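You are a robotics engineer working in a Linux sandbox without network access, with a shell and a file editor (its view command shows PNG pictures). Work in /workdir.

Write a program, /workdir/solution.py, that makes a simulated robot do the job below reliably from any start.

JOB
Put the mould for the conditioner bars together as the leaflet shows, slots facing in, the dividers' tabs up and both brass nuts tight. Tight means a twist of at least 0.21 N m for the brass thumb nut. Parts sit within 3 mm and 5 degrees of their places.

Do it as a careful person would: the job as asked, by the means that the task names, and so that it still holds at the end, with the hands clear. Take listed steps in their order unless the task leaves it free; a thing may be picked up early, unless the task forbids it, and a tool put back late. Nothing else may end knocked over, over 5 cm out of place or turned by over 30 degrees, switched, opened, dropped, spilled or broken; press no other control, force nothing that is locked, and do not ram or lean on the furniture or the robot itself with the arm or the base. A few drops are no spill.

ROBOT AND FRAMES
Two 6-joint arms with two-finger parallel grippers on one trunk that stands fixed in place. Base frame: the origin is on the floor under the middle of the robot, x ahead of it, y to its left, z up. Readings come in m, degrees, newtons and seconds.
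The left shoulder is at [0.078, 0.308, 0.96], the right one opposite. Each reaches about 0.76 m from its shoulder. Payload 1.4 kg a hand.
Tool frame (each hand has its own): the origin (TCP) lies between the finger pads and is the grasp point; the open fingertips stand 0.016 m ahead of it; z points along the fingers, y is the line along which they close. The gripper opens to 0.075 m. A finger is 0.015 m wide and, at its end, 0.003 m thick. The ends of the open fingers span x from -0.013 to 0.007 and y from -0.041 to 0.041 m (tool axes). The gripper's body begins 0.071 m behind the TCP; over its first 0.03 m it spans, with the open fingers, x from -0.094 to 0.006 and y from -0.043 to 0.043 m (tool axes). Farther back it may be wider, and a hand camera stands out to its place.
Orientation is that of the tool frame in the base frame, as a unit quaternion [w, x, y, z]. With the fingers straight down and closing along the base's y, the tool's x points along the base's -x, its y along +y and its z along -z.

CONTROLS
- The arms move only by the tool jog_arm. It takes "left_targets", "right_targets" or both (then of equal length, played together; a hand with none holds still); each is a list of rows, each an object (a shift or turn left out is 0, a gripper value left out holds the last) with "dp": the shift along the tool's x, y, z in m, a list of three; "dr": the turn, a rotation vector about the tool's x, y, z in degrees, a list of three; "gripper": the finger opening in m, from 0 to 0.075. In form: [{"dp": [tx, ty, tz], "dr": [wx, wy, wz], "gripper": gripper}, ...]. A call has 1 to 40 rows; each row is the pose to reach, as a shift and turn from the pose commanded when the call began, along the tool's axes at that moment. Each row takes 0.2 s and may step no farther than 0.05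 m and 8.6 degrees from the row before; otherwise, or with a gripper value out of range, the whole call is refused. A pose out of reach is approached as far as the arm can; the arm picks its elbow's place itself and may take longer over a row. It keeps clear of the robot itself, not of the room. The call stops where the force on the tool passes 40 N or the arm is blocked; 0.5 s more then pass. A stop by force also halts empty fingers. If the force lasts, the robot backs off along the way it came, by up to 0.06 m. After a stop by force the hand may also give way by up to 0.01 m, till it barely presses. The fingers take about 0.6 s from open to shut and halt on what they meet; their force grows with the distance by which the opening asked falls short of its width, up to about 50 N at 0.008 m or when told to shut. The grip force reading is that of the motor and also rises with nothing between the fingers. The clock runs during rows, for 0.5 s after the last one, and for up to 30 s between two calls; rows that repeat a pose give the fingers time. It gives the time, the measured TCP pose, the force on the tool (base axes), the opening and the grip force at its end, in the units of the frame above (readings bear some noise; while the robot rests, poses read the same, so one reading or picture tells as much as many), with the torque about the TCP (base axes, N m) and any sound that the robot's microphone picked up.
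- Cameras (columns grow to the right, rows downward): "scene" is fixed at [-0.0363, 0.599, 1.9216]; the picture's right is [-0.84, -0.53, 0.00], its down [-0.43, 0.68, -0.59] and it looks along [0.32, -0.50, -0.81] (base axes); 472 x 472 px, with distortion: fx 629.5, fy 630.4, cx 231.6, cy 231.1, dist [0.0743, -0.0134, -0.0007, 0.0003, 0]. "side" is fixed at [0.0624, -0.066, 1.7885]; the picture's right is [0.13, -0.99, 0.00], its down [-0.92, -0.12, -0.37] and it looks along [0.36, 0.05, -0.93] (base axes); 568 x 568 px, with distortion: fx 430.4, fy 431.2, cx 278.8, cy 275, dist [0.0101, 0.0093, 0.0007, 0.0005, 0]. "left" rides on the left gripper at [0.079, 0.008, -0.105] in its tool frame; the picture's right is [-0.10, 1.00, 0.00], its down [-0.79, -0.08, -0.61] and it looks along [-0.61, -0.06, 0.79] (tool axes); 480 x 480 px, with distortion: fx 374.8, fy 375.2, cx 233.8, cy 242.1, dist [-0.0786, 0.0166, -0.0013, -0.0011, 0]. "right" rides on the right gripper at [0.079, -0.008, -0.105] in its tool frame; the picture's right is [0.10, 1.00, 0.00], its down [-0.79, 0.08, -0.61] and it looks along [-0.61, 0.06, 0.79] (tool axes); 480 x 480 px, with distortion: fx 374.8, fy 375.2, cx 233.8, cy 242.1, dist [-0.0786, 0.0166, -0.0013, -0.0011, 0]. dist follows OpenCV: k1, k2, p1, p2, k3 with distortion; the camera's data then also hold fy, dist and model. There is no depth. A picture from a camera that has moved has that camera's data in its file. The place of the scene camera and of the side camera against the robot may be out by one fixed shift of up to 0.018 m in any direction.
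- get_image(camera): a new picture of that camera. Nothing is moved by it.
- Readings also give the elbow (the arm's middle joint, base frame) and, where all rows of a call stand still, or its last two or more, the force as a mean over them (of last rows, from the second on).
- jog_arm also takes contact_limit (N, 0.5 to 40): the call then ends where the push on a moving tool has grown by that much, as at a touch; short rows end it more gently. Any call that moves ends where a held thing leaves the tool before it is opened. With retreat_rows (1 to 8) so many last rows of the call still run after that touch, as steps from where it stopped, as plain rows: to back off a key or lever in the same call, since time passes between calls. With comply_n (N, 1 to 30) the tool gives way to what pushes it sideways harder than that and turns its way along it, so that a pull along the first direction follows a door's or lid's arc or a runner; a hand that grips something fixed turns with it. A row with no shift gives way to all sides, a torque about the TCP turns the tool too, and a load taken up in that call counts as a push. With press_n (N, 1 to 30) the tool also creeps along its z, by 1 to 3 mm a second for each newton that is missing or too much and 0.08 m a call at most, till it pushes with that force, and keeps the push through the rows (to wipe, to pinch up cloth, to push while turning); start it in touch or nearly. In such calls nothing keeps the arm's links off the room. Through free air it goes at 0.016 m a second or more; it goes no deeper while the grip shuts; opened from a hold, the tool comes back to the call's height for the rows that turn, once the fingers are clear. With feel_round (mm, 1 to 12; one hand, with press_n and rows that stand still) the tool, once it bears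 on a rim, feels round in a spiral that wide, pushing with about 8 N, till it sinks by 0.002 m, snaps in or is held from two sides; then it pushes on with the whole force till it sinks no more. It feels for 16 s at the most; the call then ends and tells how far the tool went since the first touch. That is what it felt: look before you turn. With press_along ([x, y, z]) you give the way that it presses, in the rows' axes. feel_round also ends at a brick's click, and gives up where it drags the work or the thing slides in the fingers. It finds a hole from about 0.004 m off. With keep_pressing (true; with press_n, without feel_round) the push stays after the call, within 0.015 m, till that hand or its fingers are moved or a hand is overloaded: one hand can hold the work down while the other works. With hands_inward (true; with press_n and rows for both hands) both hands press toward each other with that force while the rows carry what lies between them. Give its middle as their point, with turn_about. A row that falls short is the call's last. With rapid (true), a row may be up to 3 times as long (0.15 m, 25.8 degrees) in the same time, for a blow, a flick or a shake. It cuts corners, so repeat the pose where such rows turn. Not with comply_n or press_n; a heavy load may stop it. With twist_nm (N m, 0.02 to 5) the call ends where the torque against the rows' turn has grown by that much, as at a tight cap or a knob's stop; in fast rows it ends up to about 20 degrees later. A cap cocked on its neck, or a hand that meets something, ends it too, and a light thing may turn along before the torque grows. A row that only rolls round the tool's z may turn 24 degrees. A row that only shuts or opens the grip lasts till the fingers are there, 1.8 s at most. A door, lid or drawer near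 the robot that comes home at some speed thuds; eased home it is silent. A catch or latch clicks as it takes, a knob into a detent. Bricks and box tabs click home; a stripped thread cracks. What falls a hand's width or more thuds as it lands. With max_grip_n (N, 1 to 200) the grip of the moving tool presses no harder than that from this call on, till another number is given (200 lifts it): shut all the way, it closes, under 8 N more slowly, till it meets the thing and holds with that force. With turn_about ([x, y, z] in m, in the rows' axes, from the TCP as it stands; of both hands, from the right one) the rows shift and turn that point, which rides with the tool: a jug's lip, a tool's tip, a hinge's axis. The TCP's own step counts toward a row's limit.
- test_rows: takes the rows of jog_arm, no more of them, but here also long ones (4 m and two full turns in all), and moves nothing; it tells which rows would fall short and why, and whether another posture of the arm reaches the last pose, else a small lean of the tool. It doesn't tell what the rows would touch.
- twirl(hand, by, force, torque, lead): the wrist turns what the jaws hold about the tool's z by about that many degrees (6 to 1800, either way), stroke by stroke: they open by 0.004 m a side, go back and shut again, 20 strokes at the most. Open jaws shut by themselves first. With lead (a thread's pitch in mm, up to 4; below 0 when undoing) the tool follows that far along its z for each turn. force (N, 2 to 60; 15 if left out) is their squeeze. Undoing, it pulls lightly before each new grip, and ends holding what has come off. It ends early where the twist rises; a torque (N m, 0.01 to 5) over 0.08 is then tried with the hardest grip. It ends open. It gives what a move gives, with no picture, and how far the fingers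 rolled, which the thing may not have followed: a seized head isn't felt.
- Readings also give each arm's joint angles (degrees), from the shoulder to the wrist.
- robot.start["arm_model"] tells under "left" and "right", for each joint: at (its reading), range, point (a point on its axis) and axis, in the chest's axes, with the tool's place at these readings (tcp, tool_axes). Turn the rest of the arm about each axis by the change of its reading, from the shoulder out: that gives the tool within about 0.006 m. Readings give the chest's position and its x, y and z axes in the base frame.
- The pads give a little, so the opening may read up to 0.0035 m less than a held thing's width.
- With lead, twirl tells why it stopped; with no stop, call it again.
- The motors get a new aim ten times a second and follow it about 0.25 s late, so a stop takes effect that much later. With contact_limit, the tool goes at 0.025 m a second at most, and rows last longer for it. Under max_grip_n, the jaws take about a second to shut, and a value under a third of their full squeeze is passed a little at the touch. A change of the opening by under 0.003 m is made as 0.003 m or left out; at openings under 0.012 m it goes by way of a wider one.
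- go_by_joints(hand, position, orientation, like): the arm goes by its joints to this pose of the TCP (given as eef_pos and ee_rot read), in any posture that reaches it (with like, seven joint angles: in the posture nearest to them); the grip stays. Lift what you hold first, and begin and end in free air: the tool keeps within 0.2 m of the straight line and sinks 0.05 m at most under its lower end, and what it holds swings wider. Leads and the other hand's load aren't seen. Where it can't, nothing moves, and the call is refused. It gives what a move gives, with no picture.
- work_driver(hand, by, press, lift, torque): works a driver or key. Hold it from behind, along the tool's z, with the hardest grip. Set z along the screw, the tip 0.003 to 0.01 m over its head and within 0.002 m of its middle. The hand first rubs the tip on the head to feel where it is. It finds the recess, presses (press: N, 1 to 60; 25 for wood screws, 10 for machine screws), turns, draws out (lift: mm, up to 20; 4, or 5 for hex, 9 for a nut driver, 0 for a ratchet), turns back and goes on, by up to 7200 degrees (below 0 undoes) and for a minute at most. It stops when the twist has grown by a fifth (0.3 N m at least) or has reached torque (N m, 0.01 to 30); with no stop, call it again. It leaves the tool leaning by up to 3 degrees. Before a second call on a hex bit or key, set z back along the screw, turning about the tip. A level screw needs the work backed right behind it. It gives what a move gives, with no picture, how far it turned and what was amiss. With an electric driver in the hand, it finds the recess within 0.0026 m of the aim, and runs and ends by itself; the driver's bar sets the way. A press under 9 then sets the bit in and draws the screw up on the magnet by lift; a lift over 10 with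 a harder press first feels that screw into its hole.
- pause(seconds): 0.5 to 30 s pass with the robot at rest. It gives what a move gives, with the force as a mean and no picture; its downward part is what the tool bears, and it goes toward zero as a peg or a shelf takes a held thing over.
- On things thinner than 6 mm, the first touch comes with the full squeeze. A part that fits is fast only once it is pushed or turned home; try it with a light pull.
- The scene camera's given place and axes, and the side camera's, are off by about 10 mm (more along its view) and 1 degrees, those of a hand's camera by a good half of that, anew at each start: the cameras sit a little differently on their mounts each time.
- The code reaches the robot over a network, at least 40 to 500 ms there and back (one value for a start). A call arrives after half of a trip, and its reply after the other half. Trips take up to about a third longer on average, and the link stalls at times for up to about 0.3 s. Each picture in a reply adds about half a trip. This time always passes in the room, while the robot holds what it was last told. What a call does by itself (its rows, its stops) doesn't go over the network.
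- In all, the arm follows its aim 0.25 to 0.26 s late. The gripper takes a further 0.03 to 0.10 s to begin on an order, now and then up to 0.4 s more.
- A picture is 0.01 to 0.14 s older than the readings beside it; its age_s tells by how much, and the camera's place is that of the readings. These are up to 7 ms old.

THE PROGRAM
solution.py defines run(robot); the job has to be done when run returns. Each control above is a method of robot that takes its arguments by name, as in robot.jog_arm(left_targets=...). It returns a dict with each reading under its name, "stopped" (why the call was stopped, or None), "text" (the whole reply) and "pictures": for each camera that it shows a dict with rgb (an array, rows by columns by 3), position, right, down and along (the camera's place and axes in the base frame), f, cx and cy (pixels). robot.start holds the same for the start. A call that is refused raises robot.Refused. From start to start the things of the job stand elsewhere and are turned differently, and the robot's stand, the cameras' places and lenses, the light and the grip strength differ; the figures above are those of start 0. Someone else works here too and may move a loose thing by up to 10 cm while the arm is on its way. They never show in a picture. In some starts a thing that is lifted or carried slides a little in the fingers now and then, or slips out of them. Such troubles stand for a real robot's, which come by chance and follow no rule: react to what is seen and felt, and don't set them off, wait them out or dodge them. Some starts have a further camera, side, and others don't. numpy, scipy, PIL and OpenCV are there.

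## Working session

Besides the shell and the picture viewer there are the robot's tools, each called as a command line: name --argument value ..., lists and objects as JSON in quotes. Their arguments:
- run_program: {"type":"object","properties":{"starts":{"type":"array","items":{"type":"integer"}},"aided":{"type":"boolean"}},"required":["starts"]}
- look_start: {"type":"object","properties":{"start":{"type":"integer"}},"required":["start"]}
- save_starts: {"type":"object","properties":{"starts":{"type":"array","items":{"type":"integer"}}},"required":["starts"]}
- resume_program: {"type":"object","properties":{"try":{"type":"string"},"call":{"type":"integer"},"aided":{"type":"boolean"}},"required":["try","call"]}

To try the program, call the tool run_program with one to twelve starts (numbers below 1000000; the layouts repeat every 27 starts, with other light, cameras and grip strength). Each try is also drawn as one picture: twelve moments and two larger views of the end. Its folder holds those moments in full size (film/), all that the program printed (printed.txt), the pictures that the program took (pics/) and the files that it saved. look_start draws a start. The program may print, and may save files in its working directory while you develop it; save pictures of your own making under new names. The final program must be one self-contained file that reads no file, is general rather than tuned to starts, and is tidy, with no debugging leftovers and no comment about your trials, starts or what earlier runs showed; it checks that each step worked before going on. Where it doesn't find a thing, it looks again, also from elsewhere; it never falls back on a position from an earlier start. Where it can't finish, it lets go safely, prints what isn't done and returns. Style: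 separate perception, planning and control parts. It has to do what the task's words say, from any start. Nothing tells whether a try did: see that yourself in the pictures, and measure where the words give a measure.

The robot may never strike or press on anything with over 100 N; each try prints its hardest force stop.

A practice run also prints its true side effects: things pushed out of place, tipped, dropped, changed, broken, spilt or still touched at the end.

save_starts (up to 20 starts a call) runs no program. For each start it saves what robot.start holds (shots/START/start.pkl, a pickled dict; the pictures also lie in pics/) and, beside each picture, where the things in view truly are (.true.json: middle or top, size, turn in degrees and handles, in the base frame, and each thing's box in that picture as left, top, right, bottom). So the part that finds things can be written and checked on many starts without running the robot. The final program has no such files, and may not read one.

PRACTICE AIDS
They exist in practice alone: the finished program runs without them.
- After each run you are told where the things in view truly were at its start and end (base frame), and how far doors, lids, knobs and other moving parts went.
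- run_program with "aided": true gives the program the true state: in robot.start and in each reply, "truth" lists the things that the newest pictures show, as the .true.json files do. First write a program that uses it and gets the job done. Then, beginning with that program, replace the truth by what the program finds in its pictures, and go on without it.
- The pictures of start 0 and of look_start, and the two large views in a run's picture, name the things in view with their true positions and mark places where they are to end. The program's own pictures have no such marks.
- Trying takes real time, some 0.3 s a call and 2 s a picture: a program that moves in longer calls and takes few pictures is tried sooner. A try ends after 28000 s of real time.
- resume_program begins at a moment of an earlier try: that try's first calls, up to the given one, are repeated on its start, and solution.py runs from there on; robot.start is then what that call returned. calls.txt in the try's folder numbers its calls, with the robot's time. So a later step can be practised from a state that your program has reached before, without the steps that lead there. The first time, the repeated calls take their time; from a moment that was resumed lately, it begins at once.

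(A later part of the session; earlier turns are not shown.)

```bash
cd /workdir; cat src/d_estimate.py
```

```text
# ======================================================================================
# Perception: the joint estimate of arms, cameras and parts
# ======================================================================================

PLAY = np.array([0.16, 0.1, 0.1, 0.1, 0.15, 0.12]) * DEG
JOINT_NOISE = np.array([0.07, 0.1, 0.1, 0.12, 0.12, 0.12]) * DEG
PICTURE_SLOTS = 30


def nominal_eye(hand):
    """A hand camera's designed pose in its tool frame."""
    eye = pose((0.0793, -0.0079, -0.1045), rot(np.array([-30.55, -27.75, 81.12]) * DEG))
    if hand == "left":
        eye = np.diag([1.0, -1, 1, 1]) @ eye @ np.diag([-1.0, 1, 1, 1])
    return eye


def spread(shift, turn):
    """Covariance of a twist from standard deviations in millimetres and degrees."""
    return np.diag(np.r_[np.broadcast_to(shift, 3) * MM, np.broadcast_to(turn, 3) * DEG] ** 2)


def error_prior(kinematics):
    """Mean and covariance of an arm's joint offsets, its flex and the shift of its stand.

    Together they turn the tool by degrees, but hardly shift it in the middle of its reach.
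    """
    joints = np.array([0, 30, 82, 68, 90, 0]) * DEG
    tool, axes, points = kinematics.chain(joints)
    lever = np.cross(axes, tool[:3, 3] - points).T
    mix = np.vstack([np.eye(12), -np.hstack([lever, lever * kinematics.gravity_torque(joints)])])
    mean = np.array([0, -1.5, 0, 0, 0, 0, 0, 0.1, 0.03, 0.3, 0.2, 0]) * DEG
    doubt = np.array([0.9, 1.4, 2, 4.2, 2, 3.3, 1e-3, 0.07, 0.07, 0.3, 0.4, 0.3]) * DEG
    return mix @ mean, mix * doubt ** 2 @ mix.T + np.diag([0] * 12 + [(2.5 * MM) ** 2] * 3)


def lever_matrix(offset):
    """Takes a twist about one point to the same twist about that point plus an offset."""
    return np.block([[np.eye(3), -skew(offset)], [np.zeros((3, 3)), np.eye(3)]])


def both(rotation):
    """Turns a twist."""
    return np.kron(np.eye(2), rotation[:3, :3])


@dataclass(eq=False)
class Body:
    """A part. Its pose is kept in its parent's frame: the room (None), a hand or the base."""
    shape: Shape
    frame: np.ndarray
    block: slice
    parent: object = None
    in_holder: bool = False
    seat: np.ndarray = None     # its place on the base, once it has been put there
    tight: bool = False


class TrueKinematics(Kinematics):
    """An arm with its errors. Both its readings and its real joints must keep their limits."""

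    def __init__(self, hand):
        super().__init__(hand)
        self.nominal = Kinematics(hand)

    def room(self, q):
        return np.minimum(super().room(q), self.nominal.room(self.nominal.solve(self.tool(q))))


class ArmState:
    """What is known of one arm. Its slices point into the estimate's state."""

    def __init__(self, hand, grow):
        self.nominal = Kinematics(hand)         # for joint angles as read
        self.kinematics = TrueKinematics(hand)  # for true joint angles
        self.eye = nominal_eye(hand)
        self.mount = grow(spread(6, 0.7))
        first = grow(*error_prior(self.nominal)[::-1]).start
        self.offsets, self.flex = slice(first, first + 6), slice(first + 6, first + 12)
        self.stand = slice(first + 12, first + 15)
        self.play = grow(np.diag(PLAY / 2) ** 2, PLAY)
        self.noise = grow(np.diag(JOINT_NOISE) ** 2)
        self.joints, self.lag, self.opening = None, np.zeros(6), 0.075
        self.whites, self.shifts = [], []


class Estimate:
    """An extended Kalman filter over the arms' errors, the camera mounts and the parts.

    A joint's true angle is its reading plus an offset, flex under the arm's weight, play
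    that trails its last motion, and a rest that changes as it moves. Each of the latest
    pictures keeps its own copy of that rest. An arm's stand may be shifted, too.
    """

    def __init__(self):
        self.values, self.covariance = np.zeros(0), np.zeros((0, 0))
        self.bodies, self.spare_blocks, self.taken = [], [], 0
        self.arms = {hand: ArmState(hand, self._grow) for hand in HANDS}
        self.slots = [self._grow(np.zeros((6, 6))) for _ in range(PICTURE_SLOTS)]
        self._correct(0 * self.values)

    def _grow(self, covariance, mean=0.0):
        start, size = len(self.values), len(covariance)
        self.values = np.r_[self.values, mean + np.zeros(size)]
        self.covariance = np.pad(self.covariance, (0, size))
        self.covariance[start:, start:] = covariance
        return slice(start, start + size)

    def _restate(self, block, jacobian, added):
        """Makes a block a linear function of the state, plus noise."""
        rows = jacobian @ self.covariance
        self.covariance[block], self.covariance[:, block] = rows, rows.T
        self.covariance[block, block] = rows @ jacobian.T + added

    def _select(self, block, matrix=np.eye(6)):
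        out = np.zeros((6, len(self.values)))
        out[:, block] = matrix
        return out

    # ---- arms and cameras

    def note_joints(self, hand, joints):
        """Follows an arm to new readings of its joints."""
        arm = self.arms[hand]
        if arm.joints is not None:
            change = joints - arm.joints
            arm.lag = np.clip(arm.lag - np.where(abs(change) > 0.1 * DEG, change, 0) / PLAY, -1, 1)
            kept = np.exp(-abs(change) / (3 * DEG) - length(change) / (30 * DEG))
            self.values[arm.noise] *= kept
            self._restate(arm.noise, self._select(arm.noise, np.diag(kept)),
                          np.diag((1 - kept ** 2) * JOINT_NOISE ** 2))
        arm.joints = joints

    def joint_errors(self, hand, joints, lag, noise):
        arm, values = self.arms[hand], self.values
        return (values[arm.offsets] + values[arm.flex] * arm.kinematics.gravity_torque(joints)
                + values[arm.play] * lag + values[noise])

    def _tool(self, hand, picture=None, about=None):
        """A tool's true pose, now or at a picture, and its twist's Jacobian about a point."""
        arm = self.arms[hand]
        joints, lag, noise = ((picture.joints, picture.lag, picture.slot)
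                              if picture and picture.hand == hand else (arm.joints, arm.lag, arm.noise))
        tool, axes, points = arm.kinematics.chain(joints + self.joint_errors(hand, joints, lag, noise))
        if about is None:
            return tool, None
        screws = np.vstack([np.cross(axes, about - points).T, axes.T])
        jacobian = self._select(arm.offsets, screws) + self._select(noise, screws)
        jacobian[:, arm.flex] = screws * arm.kinematics.gravity_torque(joints)
        jacobian[:, arm.play] = screws * lag
        jacobian[:3, arm.stand] = np.eye(3)
        return tool, jacobian

    def tool(self, hand):
        return self._tool(hand)[0]

    def camera(self, picture):
        return self._tool(picture.hand, picture)[0] @ self.arms[picture.hand].eye

    def add_picture(self, hand, shot):
        """Makes a Picture of a camera's reply.

        Its place gives the joints afresh, but for a fixed shift against the arm's readings.
        """
        arm = self.arms[hand]
        given = pose(shot["position"], np.column_stack([shot["right"], shot["down"], shot["along"]]))
        tool = given @ inverse(nominal_eye(hand))
        arm.shifts.append(arm.nominal.tool(arm.joints)[:3, 3] - tool[:3, 3])
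        joints = arm.nominal.solve(shifted(tool, np.median(arm.shifts, 0)))
        if abs(joints - arm.joints).max() < 3 * DEG:
            self.note_joints(hand, joints)
        slot = self.slots[self.taken % PICTURE_SLOTS]
        self.taken += 1
        self.values[slot] = self.values[arm.noise]
        self._restate(slot, self._select(arm.noise), 0.1 * np.diag(JOINT_NOISE) ** 2)
        if len(arm.whites) < 12:
            arm.whites.append(white_samples(shot["rgb"]))
        whites = np.vstack(arm.whites + [[(0.04, -0.1)]])
        picture = Picture(shot, hand, arm.joints, arm.lag, arm.opening, slot, np.median(whites, 0))
        if length(self.tool(other(hand))[:3, 3] - self.tool(hand)[:3, 3]) < 0.3:
            picture.other_hand = self.hand_shapes(other(hand))
        return picture

    def hand_shapes(self, hand):
        """A hand's pieces with their poses in the room."""
        arm, tool = self.arms[hand], self.tool(hand)
        return [(shape, tool @ frame) for shape, frame in hand_pieces(arm.eye, arm.opening)]

    # ---- parts

    def _parent(self, parent, picture=None, about=None):
        if parent is None:
            return pose(), np.zeros((6, len(self.values)))
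        if parent in HANDS:
            return self._tool(parent, picture, about)
        return self.where(parent), None if about is None else self._jacobian(parent, picture, about)

    def where(self, body, picture=None):
        """A part's pose in the room."""
        return self._parent(body.parent, picture)[0] @ body.frame

    def _jacobian(self, body, picture, about):
        parent, jacobian = self._parent(body.parent, picture, about)
        own = lever_matrix(about - (parent @ body.frame)[:3, 3]) @ both(parent)
        return jacobian + self._select(body.block, own)

    def add_body(self, shape, frame, covariance):
        block = self.spare_blocks.pop() if self.spare_blocks else self._grow(covariance)
        body = Body(shape, frame, block)
        self.bodies.append(body)
        self.assume(body, None, frame, covariance)
        return body

    def forget(self, body):
        self.bodies.remove(body)
        self.spare_blocks.append(body.block)

    def assume(self, body, parent, frame, covariance):
        """Starts afresh with a part's pose in a parent's frame."""
        body.parent, body.frame = parent, frame
        self._restate(body.block, np.zeros((6, len(self.values))), covariance)

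    def reparent(self, body, parent):
        """Lets a part ride with another parent from now on."""
        world = self.where(body)
        frame, jacobian = self._parent(parent, None, world[:3, 3])
        relative = both(frame).T @ (self._jacobian(body, None, world[:3, 3]) - jacobian)
        self._restate(body.block, relative, 0)
        body.parent, body.frame = parent, inverse(frame) @ world

    def loosen(self, body, covariance):
        """Allows for a part having moved, along its parent's axes."""
        self.covariance[body.block, body.block] += covariance

    def _correct(self, change):
        self.values += change
        for arm in self.arms.values():
            arm.eye = twisted(arm.eye, change[arm.mount])
            arm.kinematics.origin = arm.nominal.origin + self.values[arm.stand]
            arm.kinematics.limits = arm.nominal.limits + self.values[arm.offsets]
        for body in self.bodies:
            body.frame = twisted(body.frame, change[body.block])

    def snapshot(self):
        """What restore needs to take back the measurements accepted from now on."""
        return (self.values.copy(), self.covariance.copy(), [arm.eye for arm in self.arms.values()],
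                [(body, body.frame) for body in self.bodies])

    def restore(self, snapshot):
        self.values, self.covariance = snapshot[0].copy(), snapshot[1].copy()
        for arm, eye in zip(self.arms.values(), snapshot[2]):
            arm.eye = eye
        for body, frame in snapshot[3]:
            body.frame = frame
        self._correct(0 * self.values)

    # ---- measurements

    def gripper(self, picture):
        """The fingers and the palm, with their poses in a picture's camera frame."""
        eye = self.arms[picture.hand].eye
        return [(shape, inverse(eye) @ frame) for shape, frame in hand_pieces(eye, picture.opening)[:3]]

    def scenery(self, picture, without=None):
        """The gripper and the parts, with their poses in a picture's camera frame."""
        to_camera = inverse(self.camera(picture))
        placed = self.gripper(picture) + [(shape, to_camera @ frame) for shape, frame in picture.other_hand]
        for body in self.bodies:
            frame = to_camera @ self.where(body, picture)
            placed += [(body.shape, frame)] * (body is not without) + [(HOLDER, frame)] * body.in_holder
        return placed

    def relative(self, picture, body):
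        """A part's pose in a picture's camera frame, and the Jacobian of its twist there.

        In place of a part, None stands for the camera's own tool.
        """
        arm = self.arms[picture.hand]
        tool = self._tool(picture.hand, picture)[0]
        camera = tool @ arm.eye
        world = self.where(body, picture) if body else tool
        point = world[:3, 3]
        jacobian = -self._select(arm.mount, lever_matrix(point - camera[:3, 3]) @ both(tool))
        if body:
            jacobian += (self._jacobian(body, picture, point)
                         - self._tool(picture.hand, picture, point)[1])
        return inverse(camera) @ world, both(camera).T @ jacobian

    def _prior(self, jacobian):
        return jacobian @ self.covariance @ jacobian.T + spread(0.15, 0.1)

    def fit(self, picture, body, attempts=1):
        """Fits a part to a picture, without changing the estimate."""
        frame, jacobian = self.relative(picture, body)
        return fit_shape(picture, body.shape, frame, self._prior(jacobian),
                         self.scenery(picture, body), attempts)

    def fit_fingers(self, picture):
        frame, jacobian = self.relative(picture, None)
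        return fit_outline(picture, "dark", lambda at: trace_fingers(picture, at), frame,
                           self._prior(jacobian))

    def accept(self, picture, body, fit):
        """Takes a fit into the estimate."""
        frame, jacobian = self.relative(picture, body)
        prior = self._prior(jacobian)
        gain = self.covariance @ jacobian.T @ np.linalg.inv(prior)
        target = twisted(frame, jacobian @ gain @ twist_between(frame, fit.frame))
        self._correct(gain @ twist_between(frame, fit.frame))
        self._correct(gain @ twist_between(self.relative(picture, body)[0], target))
        posterior = np.linalg.solve(np.eye(6) + prior @ fit.information, prior)
        self.covariance -= gain @ (prior - posterior) @ gain.T
        self.covariance = (self.covariance + self.covariance.T) / 2
```

```bash
cd /workdir; sed -n 235,280p src/b_shapes.py; sed -n 1,100p src/c_picture.py
```

```text
        shoulder = self.origin + 0.02 * slew[..., 0]
        elbow = shoulder + UPPER_ARM * upper[..., 2]
        pitch = elbow + fore @ FOREARM
        wrist = pitch + WRIST_LINK * link[..., 0]
        axes = [s * slew[..., 2], slew[..., 1], slew[..., 1], slew[..., 1],
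                -s * link[..., 2], s * hand[..., 2]]
        points = [self.origin + 0 * shoulder, shoulder, elbow, pitch, wrist, wrist]
        return pose(wrist + hand @ TCP_FROM_WRIST, hand), np.stack(axes, -2), np.stack(points, -2)

    def tool(self, q):
        return self.chain(q)[0]

    def solve(self, tool):
        """Joint angles for a tool pose, or for each of many; the elbow's is 0 out of reach."""
        wrist = tool[..., :3, 3] - tool[..., :3, :3] @ TCP_FROM_WRIST - self.origin
        slew = np.arctan2(wrist[..., 1], wrist[..., 0])
        local = turns(2, -slew) @ tool[..., :3, :3]
        pitch = np.arctan2(-local[..., 2, 2], local[..., 0, 2])
        swing = np.arcsin(np.clip(local[..., 1, 2], -1, 1))
        x = length(wrist[..., :2]) - 0.02 - WRIST_LINK * np.cos(pitch)
        z = wrist[..., 2] + WRIST_LINK * np.sin(pitch)
        l1, l2, crank = UPPER_ARM, length(FOREARM), np.arctan2(FOREARM[2], FOREARM[0])
        cosine = (x * x + z * z - l1 * l1 - l2 * l2) / (2 * l1 * l2)
        bend = np.arccos(np.clip(cosine, -1, 1))
        shoulder = np.arctan2(x, z) - np.arctan2(l2 * np.sin(bend), l1 + l2 * np.cos(bend))
        elbow = bend + crank
        roll = turns(2, -swing) @ turns(1, -pitch) @ local
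        return np.stack([self.sign * slew, shoulder, np.where(cosine < 1, elbow, 0),
                         pitch - shoulder - elbow + np.pi / 2, np.pi / 2 - self.sign * swing,
                         self.sign * np.arctan2(roll[..., 2, 1], roll[..., 1, 1])], -1)

    def gravity_torque(self, q):
        """Rough torque of the links' weight about each joint, in N m."""
        tool, axes, points = self.chain(q)
        centres = np.array([(points[1] + points[2]) / 2, (points[2] + points[3]) / 2, points[4],
                            0.55 * points[4] + 0.45 * tool[:3, 3]])
        levers = LINK_WEIGHTS @ centres - LINK_WEIGHTS.sum(1, keepdims=True) * points
        return axes[:, 1] * levers[:, 0] - axes[:, 0] * levers[:, 1]

    def room(self, q):
        """Distance to the nearest joint limit; negative outside."""
        return np.minimum(q - self.limits[0], self.limits[1] - q).min(-1)
# ======================================================================================
# Perception: pictures and materials
# ======================================================================================

def blur(image, sigma):
    return cv2.GaussianBlur(image, (0, 0), sigma)


def sample(image, pixels, outside=0.0):
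    """Bilinear values of an image at pixel positions (... x 2) of any shape."""
    flat = pixels.reshape(-1, 2).astype(np.float32)
    grid = np.resize(flat, (len(flat) // 1024 + 1, 1024, 2))
    values = cv2.remap(image, grid, None, cv2.INTER_LINEAR, borderValue=(outside,) * 4)
    return values.reshape((-1,) + image.shape[2:])[:len(flat)].reshape(
        pixels.shape[:-1] + image.shape[2:])


def above(value, threshold, softness):
    """A soft step from 0 to 1."""
    return np.clip(0.5 + (value - threshold) / (2 * softness), 0, 1)


def chroma(rgb):
    """The logarithms of red over green and of blue over green."""
    logs = np.log(rgb + 4)
    return logs[..., 0] - logs[..., 1], logs[..., 2] - logs[..., 1]


def white_samples(rgb):
    """The chroma of some of the bright, nearly grey pixels."""
    small = cv2.resize(rgb, (60, 60), interpolation=cv2.INTER_AREA).astype(np.float32)
    red, blue = chroma(small)
    grey = ((small[..., 1] > 0.65 * np.percentile(small[..., 0], 92))
            & (abs(red - 0.04) < 0.12) & (abs(blue + 0.08) < 0.2))
    return np.c_[red[grey], blue[grey]]


class Picture:
    """A hand camera's picture, with the state of the arm that took it."""

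    def __init__(self, shot, hand, joints, lag, opening, slot, white):
        self.rgb = shot["rgb"].astype(np.float32)
        self.focal = np.array([shot["f"], shot.get("fy", shot["f"])])
        self.centre = np.array([shot["cx"], shot["cy"]])
        self.distortion = np.array(shot.get("dist", np.zeros(5)), float)
        self.size = np.array(self.rgb.shape[1::-1])
        self.hand, self.joints, self.lag, self.opening = hand, joints, lag, opening
        self.slot, self.other_hand = slot, []
        self.materials, shade = self._classify(white)
        # For fitting: glancing light makes brown wood and brass look like the boards, and
        # the granite's border is sharpest in its shade.
        self.tones = dict(self.materials, **{
            name: np.minimum(self.materials[name] + 0.4 * self.materials["board"], 1)
            for name in ("brown", "brass")})
        self.borders = dict(self.tones, granite=shade)

    def _classify(self, white):
        """For each material, how much each pixel looks like it, and how dark it is (0 to 1)."""
        soft = blur(self.rgb, 1.0)
        red, blue = chroma(soft)
        red, blue = red - float(white[0]), blue - float(white[1])
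        light = soft.mean(2) / np.percentile(soft[..., 0], 92)
        wood = red + 0.3 * blue - 0.12 * (light - 0.5)
        warm = above(-blue, 0.2, 0.06) * above(red, 0.13, 0.04)
        grey = above(-abs(blur(red, 1.5)), -0.12, 0.04) * above(-abs(blur(blue, 1.5)), -0.2, 0.06)
        speckle = blur(np.sqrt(cv2.cornerMinEigenVal(light, 7).clip(0)), 2.5)
        shade = cv2.morphologyEx(light, cv2.MORPH_OPEN, np.ones((5, 5)))
        rosy = above(red + blue, 0.2, 0.08)
        golden = above(-red - 0.36 * blue, 0.0, 0.04)
        glare = above(soft[..., 0], 245, 6)
        green = above(-red - 0.1 * blue, 0.02, 0.08) * above(-blue, 0.2, 0.08) * (1 - glare)
        materials = {
            "pink": rosy * above(red, 0.22, 0.06),
            "green": green,
            "brass": golden * above(red + glare, 0.08, 0.04) * above(-blue, 0.55 - 0.1 * glare, 0.1),
            "brown": warm * above(wood, 0.165, 0.04) * above(red, 0.24, 0.04) * (1 - rosy),
            "board": warm * above(-wood, -0.19, 0.04) * (1 - golden) * above(light, 0.3, 0.05),
            "dark": (above(-light, -0.44, 0.08) * above(red, -0.14, 0.04) * (1 - green)
                     * above(0.9 * (0.32 - light).clip(0) - red, -0.11, 0.04)),
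            "granite": grey * above(-shade, -0.62, 0.12) * above(speckle, 0.009, 0.003),
        }
        return materials, above(-light, -0.65, 0.25)

    def project(self, points):
        """Pixels of points given in the camera's frame; far outside for those out of sight."""
        plane = points[..., :2] / np.maximum(points[..., 2:], 1e-6)
        plane = np.clip(plane, -1.5, 1.5)
        return self._distort(plane) * self.focal + self.centre

    def pixels_per_metre(self, points):
        """The Jacobian of the projection at each point."""
        pixels = self.project(points)
        return np.stack([(self.project(points + 1e-5 * axis) - pixels) / 1e-5
                         for axis in (X, Y, Z)], -1)

    def rays(self, pixels):
        """Unit directions, in the camera's frame, of pixels."""
        wanted = (pixels - self.centre) / self.focal
        plane = wanted
        for _ in range(5):
```

```bash
cd /workdir; cat src/e_detect.py src/f_paths.py src/f_seats.py
```

```text
# ======================================================================================
# Perception: finding parts anywhere on the table
# ======================================================================================

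class Grid:
    """A raster over the table; rows run along x and columns along y."""

    def __init__(self, cell, low=(0.18, -0.80), high=(0.88, 0.66)):
        self.cell, self.low = cell, np.array(low)
        self.shape = tuple(np.ceil((np.array(high) - low) / cell).astype(int))
        self.points = np.stack(np.indices(self.shape), -1) * cell + self.low

    def index(self, points):
        """Row and column of the cell that each point lies over."""
        cells = np.rint((points[..., :2] - self.low) / self.cell).astype(int)
        return cells[..., 0].clip(0, self.shape[0] - 1), cells[..., 1].clip(0, self.shape[1] - 1)

    def fill(self, image, corners, value):
        """Paints the convex outline of points into a raster."""
        cells = np.rint((corners[:, 1::-1] - self.low[::-1]) / self.cell * 16).astype(np.int32)
        cv2.fillConvexPoly(image, cv2.convexHull(cells), value, cv2.LINE_8, 4)


MAP = Grid(2.5 * MM)
FLIP_X, FLIP_Z = turns(0, np.pi), turns(2, np.pi)
UPRIGHT, ON_BACK, ON_FACE = np.eye(3), turns(0, np.pi / 2), turns(0, -np.pi / 2)

# The ways in which each shape can rest on a level surface, in groups that look alike from afar.
RESTS = {
    BASE: [[UPRIGHT]],
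    SIDE: [[UPRIGHT, FLIP_Z], [ON_BACK, FLIP_Z @ ON_BACK, ON_FACE, FLIP_Z @ ON_FACE]],
    WALL: [[UPRIGHT], [ON_BACK, FLIP_Z @ ON_BACK]],
    DIVIDER: [[UPRIGHT], [ON_BACK], [FLIP_Z @ ON_BACK]],
    BAR: [[UPRIGHT, FLIP_X, ON_BACK, ON_FACE]],
    NUT: [[UPRIGHT, FLIP_X] + [turns(2, yaw * DEG) @ turns(1, tilt * DEG)
                               for tilt in (53, 90) for yaw in range(0, 360, 30)]],
}


def resting(shape, rotation, centre, level):
    """The pose of a shape, turned so, with its middle over a point and its foot on a level."""
    return pose(np.r_[centre[:2] - (rotation @ shape.centre)[:2],
                      level - (shape.corners @ rotation[2]).min()], rotation)


def plan_view(picture, camera, layers, z):
    """A picture's layers as they fall on a level plane over the table."""
    coarse = MAP.points[::4, ::4]
    points = carry(inverse(camera), np.dstack([coarse, np.full(coarse.shape[:2], z)]))
    pixels = picture.project(points).astype(np.float32)
    pixels = cv2.warpAffine(pixels, np.diag([4.0, 4.0, 1])[:2], MAP.shape[::-1],
                            borderValue=(-1e4, -1e4))
    return cv2.remap(layers, pixels, None, cv2.INTER_LINEAR)


class Evidence:
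    """For each spot over the table, the share of pictures that show a material there.

    Parts that are known already explain their own colour, and hide what lies behind them.
    """

    def __init__(self, estimate, pictures, material, likely=1.0):
        self.views, self.levels, self.likely = [], {}, likely
        for picture in pictures:
            colour = picture.materials[material]
            known = estimate.scenery(picture)[3:]
            explained = silhouette(picture, [k for k in known if k[0].material == material], 2)
            clear = ~silhouette(picture, estimate.gripper(picture), 6) & ~explained
            clear &= ~silhouette(picture, known) | (colour > 0.5)
            self.views.append((picture, estimate.camera(picture),
                               np.dstack([colour * clear, clear]).astype(np.float32)))

    def sums(self, z):
        return sum(plan_view(*view, z) for view in self.views)

    def at(self, z):
        key = round(z / (4 * MM))
        if key not in self.levels:
            sums = self.sums(key * 4 * MM)
            self.levels[key] = self.likely * sums[..., 0] / (sums[..., 1] + 0.3)
        return self.levels[key]


def footprint_kernel(shape, rotation, height):
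    """Weights that favour a shape's section at a height over its foot, and not its surround."""
    half = int((shape.radius + 16 * MM) / MAP.cell)
    fine = (np.stack(np.indices((4 * half + 2,) * 2), -1) - 2 * half - 0.5) * MAP.cell / 2
    points = carry(inverse(resting(shape, rotation, np.zeros(2), 0)),
                   np.dstack([fine, np.full(fine.shape[:2], height)]))
    inside = np.minimum.reduce([solid.depth(points) for solid in shape.solids
                                if solid.material == shape.material]) < 0.5 * MM
    if shape is BASE:
        inside &= shape.depth(points + 3 * MM * Z) > 0
    inside = cv2.resize(inside.astype(np.float32), (2 * half + 1,) * 2, interpolation=cv2.INTER_AREA)
    grown = [cv2.dilate(inside, np.ones((k, k), np.uint8)) > 0.1 for k in (3, 9)]
    surround = grown[1] & ~grown[0]
    return (inside / inside.sum() - 0.6 * surround / surround.sum()).astype(np.float32)


def candidates(evidence, shape, rotation, level, count):
    """The best matches of a resting shape as (score, middle, yaw)."""
    tall = np.ptp(shape.corners @ rotation[2])
    heights = ([(SLAB_TOP - 1) * MM] if shape is BASE else [0.7 * tall] if tall < 0.025
               else [0.028, 0.016, 0.042])
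    layers = [evidence.at(level + height) for height in heights]
    rows, columns = np.nonzero(np.min(layers, 0) > 0.25)
    if not len(rows):
        return []
    kernel = footprint_kernel(shape, rotation, heights[0])
    half = len(kernel) // 2
    window = np.s_[max(rows.min() - half, 0):rows.max() + half,
                   max(columns.min() - half, 0):columns.max() + half]
    layer = np.mean(layers, 0)[window]
    yaws = [0] if shape is NUT else np.arange(0, 180, 3 if shape.radius > 0.1 else 6)
    spins = [cv2.getRotationMatrix2D((half, half), float(yaw), 1) for yaw in yaws]
    scores = [cv2.filter2D(layer, -1, cv2.warpAffine(kernel, spin, kernel.shape),
                           borderType=cv2.BORDER_CONSTANT) for spin in spins]
    best, found = np.max(scores, 0), []
    for _ in range(count):
        row, column = np.unravel_index(best.argmax(), best.shape)
        found.append((best[row, column], MAP.points[window][row, column],
                      yaws[np.argmax([s[row, column] for s in scores])] * DEG))
        cv2.circle(best, (int(column), int(row)), 9, -1.0, -1)
    return found


class Finder:
    """Finds parts in sets of pictures and enters them in the estimate."""

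    def __init__(self, estimate):
        self.estimate = estimate
        self.boards = np.zeros(MAP.shape, bool)
        self.likely = np.ones(MAP.shape, np.float32)

    def map_boards(self, pictures):
        """Notes where the wooden boards lie; parts are looked for on and around them."""
        sums = Evidence(self.estimate, pictures, "board").sums(BOARD_Z)
        wood = (sums[..., 0] > 0.5 * sums[..., 1]) & (sums[..., 1] > 0.5)
        wood = cv2.morphologyEx(wood.astype(np.uint8), cv2.MORPH_OPEN, np.ones((7, 7), np.uint8))
        count, labels = cv2.connectedComponents(cv2.dilate(wood, np.ones((13, 13), np.uint8)))
        boards = np.zeros(MAP.shape, np.uint8)
        for label in range(1, count):
            points = MAP.points[(labels == label) & (wood > 0)].astype(np.float32)
            if len(points) * MAP.cell ** 2 > 0.012:
                MAP.fill(boards, cv2.boxPoints(cv2.minAreaRect(points)), 1)
        self.boards = boards > 0
        if boards.any():
            MAP.fill(boards, MAP.points[self.boards], 1)
            distance = cv2.distanceTransform(1 - boards, cv2.DIST_L2, 3) * MAP.cell
            self.likely = above(-distance, -0.17, 0.05).astype(np.float32)

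    def support(self, shape, rotation, centre):
        """The level that a shape's middle rests over, and whether it may straddle an edge."""
        points = carry(resting(shape, rotation, centre, 0), shape.skin)
        share = self.boards[MAP.index(points)].mean()
        return TABLE_Z + (BOARD_Z - TABLE_Z) * above(share, 0.45, 0.25), 0.01 < share < 0.99

    def best_views(self, body, pictures, count):
        """The pictures that show the most of a part."""
        def size(picture):
            frame = self.estimate.relative(picture, body)[0]
            points = carry(frame, body.shape.skin[::len(body.shape.skin) // 60])
            points = points[picture.shows(picture.project(points))]
            clear = cast(self.estimate.scenery(picture, body), unit(points))[0] > length(points)
            return (1 / length(points[clear])).sum()

        sizes = np.array([size(picture) for picture in pictures])
        return [pictures[k] for k in np.argsort(-sizes)[:count] if sizes[k] > 0.2 * sizes.max()]

    def confirm(self, body, pictures):
        """Takes a part's convincing fits into the estimate; gives the mean merit of all fits."""
        merits, weights = [0.0], [5.0]
        for picture in pictures:
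            fit = self.estimate.fit(picture, body, attempts=2 if body.shape.radius > 0.1 else 1)
            if convincing(fit):
                self.estimate.accept(picture, body, fit)
            if fit:
                merits.append(max(merit(fit), 0))
                weights.append(np.sqrt(fit.count) * 4)
        return np.average(merits, weights=weights)

    def best_pose(self, body, guesses, pictures):
        """Tries (pose, covariance) guesses for a part; gives the best one's merit and its guess."""
        saved = self.estimate.snapshot()
        merits = np.zeros(len(guesses))
        alive = range(len(guesses))
        for views, survivors in ((1, 6), (4, 1))[len(guesses) <= 6:]:
            self.estimate.assume(body, None, *guesses[alive[0]])
            chosen = self.best_views(body, pictures, views)
            for k in alive:
                self.estimate.assume(body, None, *guesses[k])
                merits[k] = self.confirm(body, chosen) - 0.01 * (k > 0)
                self.estimate.restore(saved)
            alive = sorted(alive, key=lambda k: -merits[k])[:survivors]
        return merits[alive[0]], guesses[alive[0]]

    def guesses(self, shape, rotations, centre, yaw):
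        """Poses, with their covariances, for a shape that rests about there."""
        out = []
        for rotation in rotations:
            rotation = turns(2, yaw) @ rotation
            level, straddles = self.support(shape, rotation, centre)
            if shape is BASE:
                level, covariance = TABLE_Z, spread((25, 25, 0.3), (0.05, 0.05, 4))
            elif shape is NUT:
                lying = abs(rotation[2, 2]) < 0.9
                lean = 9 if straddles else 4 if lying else 2
                covariance = spread((4, 4, 3 if straddles else 1.5), (lean, lean, 14))
            else:
                lean = 8 if shape is BAR else 4
                covariance = spread((4, 4, 3), (lean, lean, 4)) if straddles else spread((4, 4, 1), (1, 1, 4))
                covariance[:3, :3] += np.outer(rotation[:, 0], rotation[:, 0]) * (0.1 * shape.radius) ** 2
            out.append((resting(shape, rotation, centre, level), covariance))
        return out

    def find(self, shape, pictures, wanted=1, least=0.33):
        """Enters instances of a shape that the estimate doesn't hold yet, and gives them."""
        found = []
        level = TABLE_Z if shape is BASE else BOARD_Z - 2 * MM
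        for bar, groups in ((0.5, RESTS[shape][:1]), (least, RESTS[shape])):
            while len(found) < wanted:
                evidence = Evidence(self.estimate, pictures, shape.material, self.likely)
                options = [(rotations, centre, yaw) for rotations in groups
                           for score, centre, yaw in candidates(evidence, shape, rotations[0], level, 4)
                           if score > 0.1]
                body = self.best_option(shape, options, pictures, bar)
                if body is None:
                    break
                found.append(body)
        return found

    def best_option(self, shape, options, pictures, least):
        """Enters the best of some (rotations, middle, yaw) at which a shape may rest."""
        body = self.estimate.add_body(shape, pose(), spread(1, 1))
        best_merit, best = least, None
        for rotations, centre, yaw in options:
            body.in_holder = shape is DIVIDER and rotations[0] is UPRIGHT
            quality, guess = self.best_pose(body, self.guesses(shape, rotations, centre, yaw), pictures)
            if quality > best_merit:
                best_merit, best = quality, (guess, body.in_holder)
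            if best_merit > 0.5:
                break
        if best is None:
            self.estimate.forget(body)
            return None
        self.estimate.assume(body, None, *best[0])
        body.in_holder = best[1]
        self.confirm(body, self.best_views(body, pictures, 5))
        return body

    def refine(self, body, pictures):
        """Takes in a part's clearest fits first, since each narrows the search for the next."""
        waiting = list(pictures)
        for least in (0.8, 0.72, 0.6):
            for picture in list(waiting):
                fit = self.estimate.fit(picture, body, attempts=5)
                if convincing(fit) and fit.edges > least:
                    self.estimate.accept(picture, body, fit)
                    waiting.remove(picture)
        return [picture for picture in pictures if picture not in waiting]

    def find_base(self, pictures):
        """Finds the base in its clearest picture; the other pictures then set both arms right."""
        def area(picture):
            return Evidence(self.estimate, [picture], BASE.material).sums(BOARD_Z)[..., 0].sum()

        def score(picture):
            evidence = Evidence(self.estimate, [picture], BASE.material)
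            return max([0] + [match[0] for match in candidates(evidence, BASE, UPRIGHT, TABLE_Z, 1)])

        for first in sorted(sorted(pictures, key=area)[-10:], key=score, reverse=True)[:5]:
            saved = self.estimate.snapshot()
            for base in self.find(BASE, [first], least=0.42):
                views = self.best_views(base, [p for p in pictures if p is not first], 14)
                used = self.refine(base, views)
                if all(sum(p.hand == hand for p in used) > sum(p.hand == hand for p in views) / 2
                       for hand in HANDS):
                    return base
                self.estimate.restore(saved)
                self.estimate.forget(base)
        return None
# ======================================================================================
# Planning: free space, paths and viewpoints
# ======================================================================================

def thin_out(points, cell):
    """One of the points in each cube of a lattice."""
    return points[np.unique(np.floor(points / cell), axis=0, return_index=True)[1]]


WIDE_OPEN = 0.075
FINGER_POINTS = [np.vstack([finger.corners, thin_out(finger.points, 4 * MM),
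                            thin_out(finger.skin, 9 * MM)]) for finger in FINGERS]


def hand_points(eye, opening, coarse=False):
    """Points all over a gripper with its wrist and camera, in the tool frame."""
    stalk = np.linspace((0, 0, -0.12), eye[:3, 3] - 0.02 * Z, 8)
    body = np.vstack([PALM.corners, PALM.skin, WRIST.corners, WRIST.skin, stalk,
                      carry(eye, CAMERA.corners), carry(eye, CAMERA.skin)])
    fingers = [points + s * opening / 2 * Y for points, s in zip(FINGER_POINTS, (-1, 1))]
    if coarse:
        return np.vstack([thin_out(body, 45 * MM)] + [points[:20] for points in fingers]
                         + [thin_out(points, 18 * MM) for points in fingers])
    return np.vstack([body] + fingers)


class Obstacles:
    """The table's contents as height maps, for telling how clear of them points are."""

    GRID = Grid(2 * MM)
    MARGINS = np.array([0, 2, 4, 8, 14, 24]) * MM

    def __init__(self, boards, backdrop, placed):
        grid = self.GRID
        on_board = cv2.dilate(boards.astype(np.uint8), np.ones((3, 3)))[MAP.index(grid.points)]
        self.ground = np.where(on_board, BOARD_Z, TABLE_Z)
        behind = grid.points[..., 0] - backdrop[MAP.index(grid.points[0])[1]]
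        heights = np.where(behind > 0, TABLE_Z + 0.03 + 3 * behind, 0).astype(np.float32)
        solids = [carry(frame, solid.corners) for shape, frame in placed for solid in shape.solids]
        self.things = np.zeros(grid.shape, np.float32)
        for corners in sorted(solids, key=lambda corners: corners[:, 2].max()):
            grid.fill(self.things, corners, float(corners[:, 2].max()))
        heights = np.maximum(heights, self.things)
        sizes = 2 * np.rint(self.MARGINS / grid.cell).astype(int) + 1
        self.grown = np.stack([cv2.dilate(heights, cv2.getStructuringElement(cv2.MORPH_ELLIPSE, (k, k)))
                               for k in sizes], -1)

    def clearance(self, frames, points, floor_weight=1.0):
        """For each frame, about how far its points stay from everything; 24 mm at most.

        The distance to the table or a board counts floor_weight times, or not at all for 0.
        """
        out = []
        for start in range(0, len(frames), 200):
            world = carry(frames[start:start + 200], points).astype(np.float32)
            cells = self.GRID.index(world)
            gaps = (world[..., 2:] - self.grown[cells]).min(1)
            floor = floor_weight * (world[..., 2] - self.ground[cells]).min(1) if floor_weight else 1
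            out.append(np.minimum(np.minimum(gaps, self.MARGINS).max(1), floor))
        return np.concatenate(out + [[]])


def backdrop_line(boards, placed):
    """For each column of the map, the x from which on nothing is known to be free.

    The leaflet and whatever else stands behind the work lies beyond this line.
    """
    covered = boards.astype(np.uint8)
    for shape, frame in placed:
        MAP.fill(covered, carry(frame, shape.corners), 1)
    farthest = (covered * MAP.points[..., 0]).max(0).astype(np.float32)
    return np.maximum(cv2.dilate(farthest[None], np.ones((1, 61)))[0] + 0.045, 0.6)


def table_top(boards, backdrop, base):
    """Mask of where the table is known to be, from what rests on it."""
    resting_points = np.vstack([MAP.points[boards], carry(base, BASE.corners)[:, :2]])
    low, high = resting_points.min(0), resting_points.max(0)
    x, y = MAP.points[..., 0], MAP.points[..., 1]
    return boards | (x > low[0] + 5 * MM) & (x < backdrop) & (y > low[1]) & (y < high[1])


def straight(start, end, step=8 * MM):
    """Tool poses along a straight line, without the first."""
    twist = twist_between(start, end)
    count = int(max(length(twist[:3]) / step, length(twist[3:]) / (2.5 * DEG))) + 1
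    return np.array([twisted(start, twist * k / count) for k in range(1, count + 1)])


def swept(start, end, step=2.5 * DEG):
    """Joint angles along a straight line in joint space, without the first."""
    return np.linspace(start, end, int(abs(end - start).max() / step) + 2)[1:]


def raised(kinematics, tool, height):
    """Joint angles on the way up by a height, drawn in toward the shoulder where need be."""
    inward = unit((kinematics.origin - tool[:3, 3]) * (1, 1, 0))
    path = [kinematics.solve(tool)]
    for lift in np.linspace(0, height, int(height / 0.01) + 1)[1:]:
        options = kinematics.solve(shifted(tool, lift * Z + np.outer(np.linspace(0, 0.1, 51), inward)))
        fine = kinematics.room(options) > min(kinematics.room(path[0]), 4 * DEG) - 1e-3
        if not fine.any():
            return None
        path.append(options[fine.argmax()])


def plan_path(kinematics, obstacles, points, start, goal):
    """The lowest way up, across and down between two postures that keeps the points clear."""
    def clearances(path):
        return obstacles.clearance(kinematics.tool(path), points)

    ends = []
    for joints in (start, goal):
        lifts = [raised(kinematics, kinematics.tool(joints), height)
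                 for height in (0, 0.02, 0.04, 0.07, 0.1, 0.13, 0.17)]
        ends.append([lift for lift in lifts if lift is not None])
    wanted = min(14 * MM, *clearances(np.array([start, goal])))
    best, best_clearance = None, -np.inf
    for up, down in sorted(itertools.product(*ends), key=lambda pair: len(pair[0]) + len(pair[1])):
        across = swept(up[-1], down[-1])
        if length(kinematics.tool(up[-1])[:3, 3] - kinematics.tool(down[-1])[:3, 3]) > 0.03:
            wanted = 14 * MM
        clearance = clearances(across).min()
        if clearance > best_clearance:
            best, best_clearance = np.vstack([up[1:], across, down[::-1][1:]]), clearance
        if clearance > wanted - 0.1 * MM:
            break
    return best if best_clearance > 1 * MM else None


def view_postures(kinematics, eye, target, distances, elevations=(88, 72, 56, 42)):
    """Postures whose camera has a point in the open part of its picture.

    Gives the joint angles, the tool poses and the directions of sight.
    """
    tilt = turns(0, 17 * DEG)
    distance, elevation, azimuth, roll = np.array(list(itertools.product(
        distances, elevations, range(0, 360, 30), range(0, 360, 20)))).T
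    sight = turns(2, azimuth * DEG) @ turns(1, (90 + elevation) * DEG)
    cameras = pose(target - distance[:, None] * sight[..., 2], sight @ turns(2, roll * DEG) @ tilt.T)
    tools = cameras @ inverse(eye)
    joints = kinematics.solve(tools)
    fine = kinematics.room(joints) > 5 * DEG
    return joints[fine], tools[fine], sight[fine, :, 2]


def polar_posture(kinematics, slew, radius, height, tilt, roll):
    """Joint angles that put the tool at a place around its shoulder; angles in degrees."""
    bearing = turns(2, kinematics.sign * slew * DEG)
    rotation = (bearing @ turns(1, -tilt * DEG) @ np.diag([-1.0, 1, -1])
                @ turns(2, kinematics.sign * roll * DEG))
    return kinematics.solve(pose(kinematics.origin * (1, 1, 0) + bearing @ X * radius + height * Z,
                                 rotation))


PARKING = (-40, 0.30, 0.96, 0, -30)
SURVEY = [(-24, 0.31, 0.95, 0, 0), (-22, 0.44, 0.94, 8, 0), (-24, 0.57, 0.94, 30, -95),
          (16, 0.57, 0.94, 26, -80), (4, 0.46, 0.94, 10, 10), (-2, 0.57, 0.94, 28, 90),
          (42, 0.58, 0.94, 30, 95), (52, 0.44, 0.93, 3, 70), (36, 0.45, 0.94, 10, 0),
          (44, 0.33, 0.95, 0, 10), (26, 0.30, 0.92, 12, -20), (5, 0.30, 0.95, 0, 0)]
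# ======================================================================================
# Planning: where the parts belong
# ======================================================================================

def across_base(xs, z):
    return pose(np.array([(x, 0, z) for x in xs]) * MM, turns(2, np.pi / 2))


# The leaflet's steps, in their order: each shape with its poses on the base.
SEATS = {
    SIDE: pose(np.array([(0, s * GROOVE_Y, SLAB_TOP) for s in (-1, 1)]) * MM, [UPRIGHT, FLIP_Z]),
    WALL: across_base((-WIDE_SLOT_X, WIDE_SLOT_X), FLOOR_TOP),
    DIVIDER: across_base(np.arange(-2, 3) * SLOT_PITCH, FLOOR_TOP),
    BAR: across_base((-STUD_X, STUD_X), SLAB_TOP + SIDE_HEIGHT),
    NUT: across_base((-STUD_X, STUD_X), SLAB_TOP + SIDE_HEIGHT + BAR_THICK),
}
# How far above its seat each part first meets what guides it.
ENTRY = {SIDE: 11.2 * MM, WALL: 47 * MM, DIVIDER: 47 * MM, BAR: 20 * MM, NUT: 10 * MM}
THREAD_START, THREAD_PITCH = 8 * MM, 1.25 * MM


def true_seat(shape, seat, sides):
    """A seat on the base; that of a plate lies between the slots of the sides as they stand."""
    if shape not in (WALL, DIVIDER):
        return seat
    slots = [carry(side.frame, np.array([carry(inverse(side.seat), seat[None, :3, 3])[0]
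                                         * (1, 0, 1) + 4.5 * MM * Y]))[0] for side in sides]
    across = (slots[1] - slots[0]) * np.sign((slots[1] - slots[0]) @ seat[:3, 0])
    return pose(np.r_[np.mean(slots, 0)[:2], seat[2, 3]], turns(2, np.arctan2(across[1], across[0])))


def stroke(kinematics, tool):
    """The longest clockwise sweep of a tool about its own axis, as poses 4 degrees apart."""
    tools = tool @ pose(rotation=turns(2, np.arange(0, 720, 4) * DEG))
    fine = kinematics.room(kinematics.solve(tools)) > 4 * DEG
    runs = np.split(np.arange(len(fine)), np.flatnonzero(np.diff(fine)) + 1)
    return tools[max((run for run in runs if fine[run[0]]), key=len, default=[])]
```

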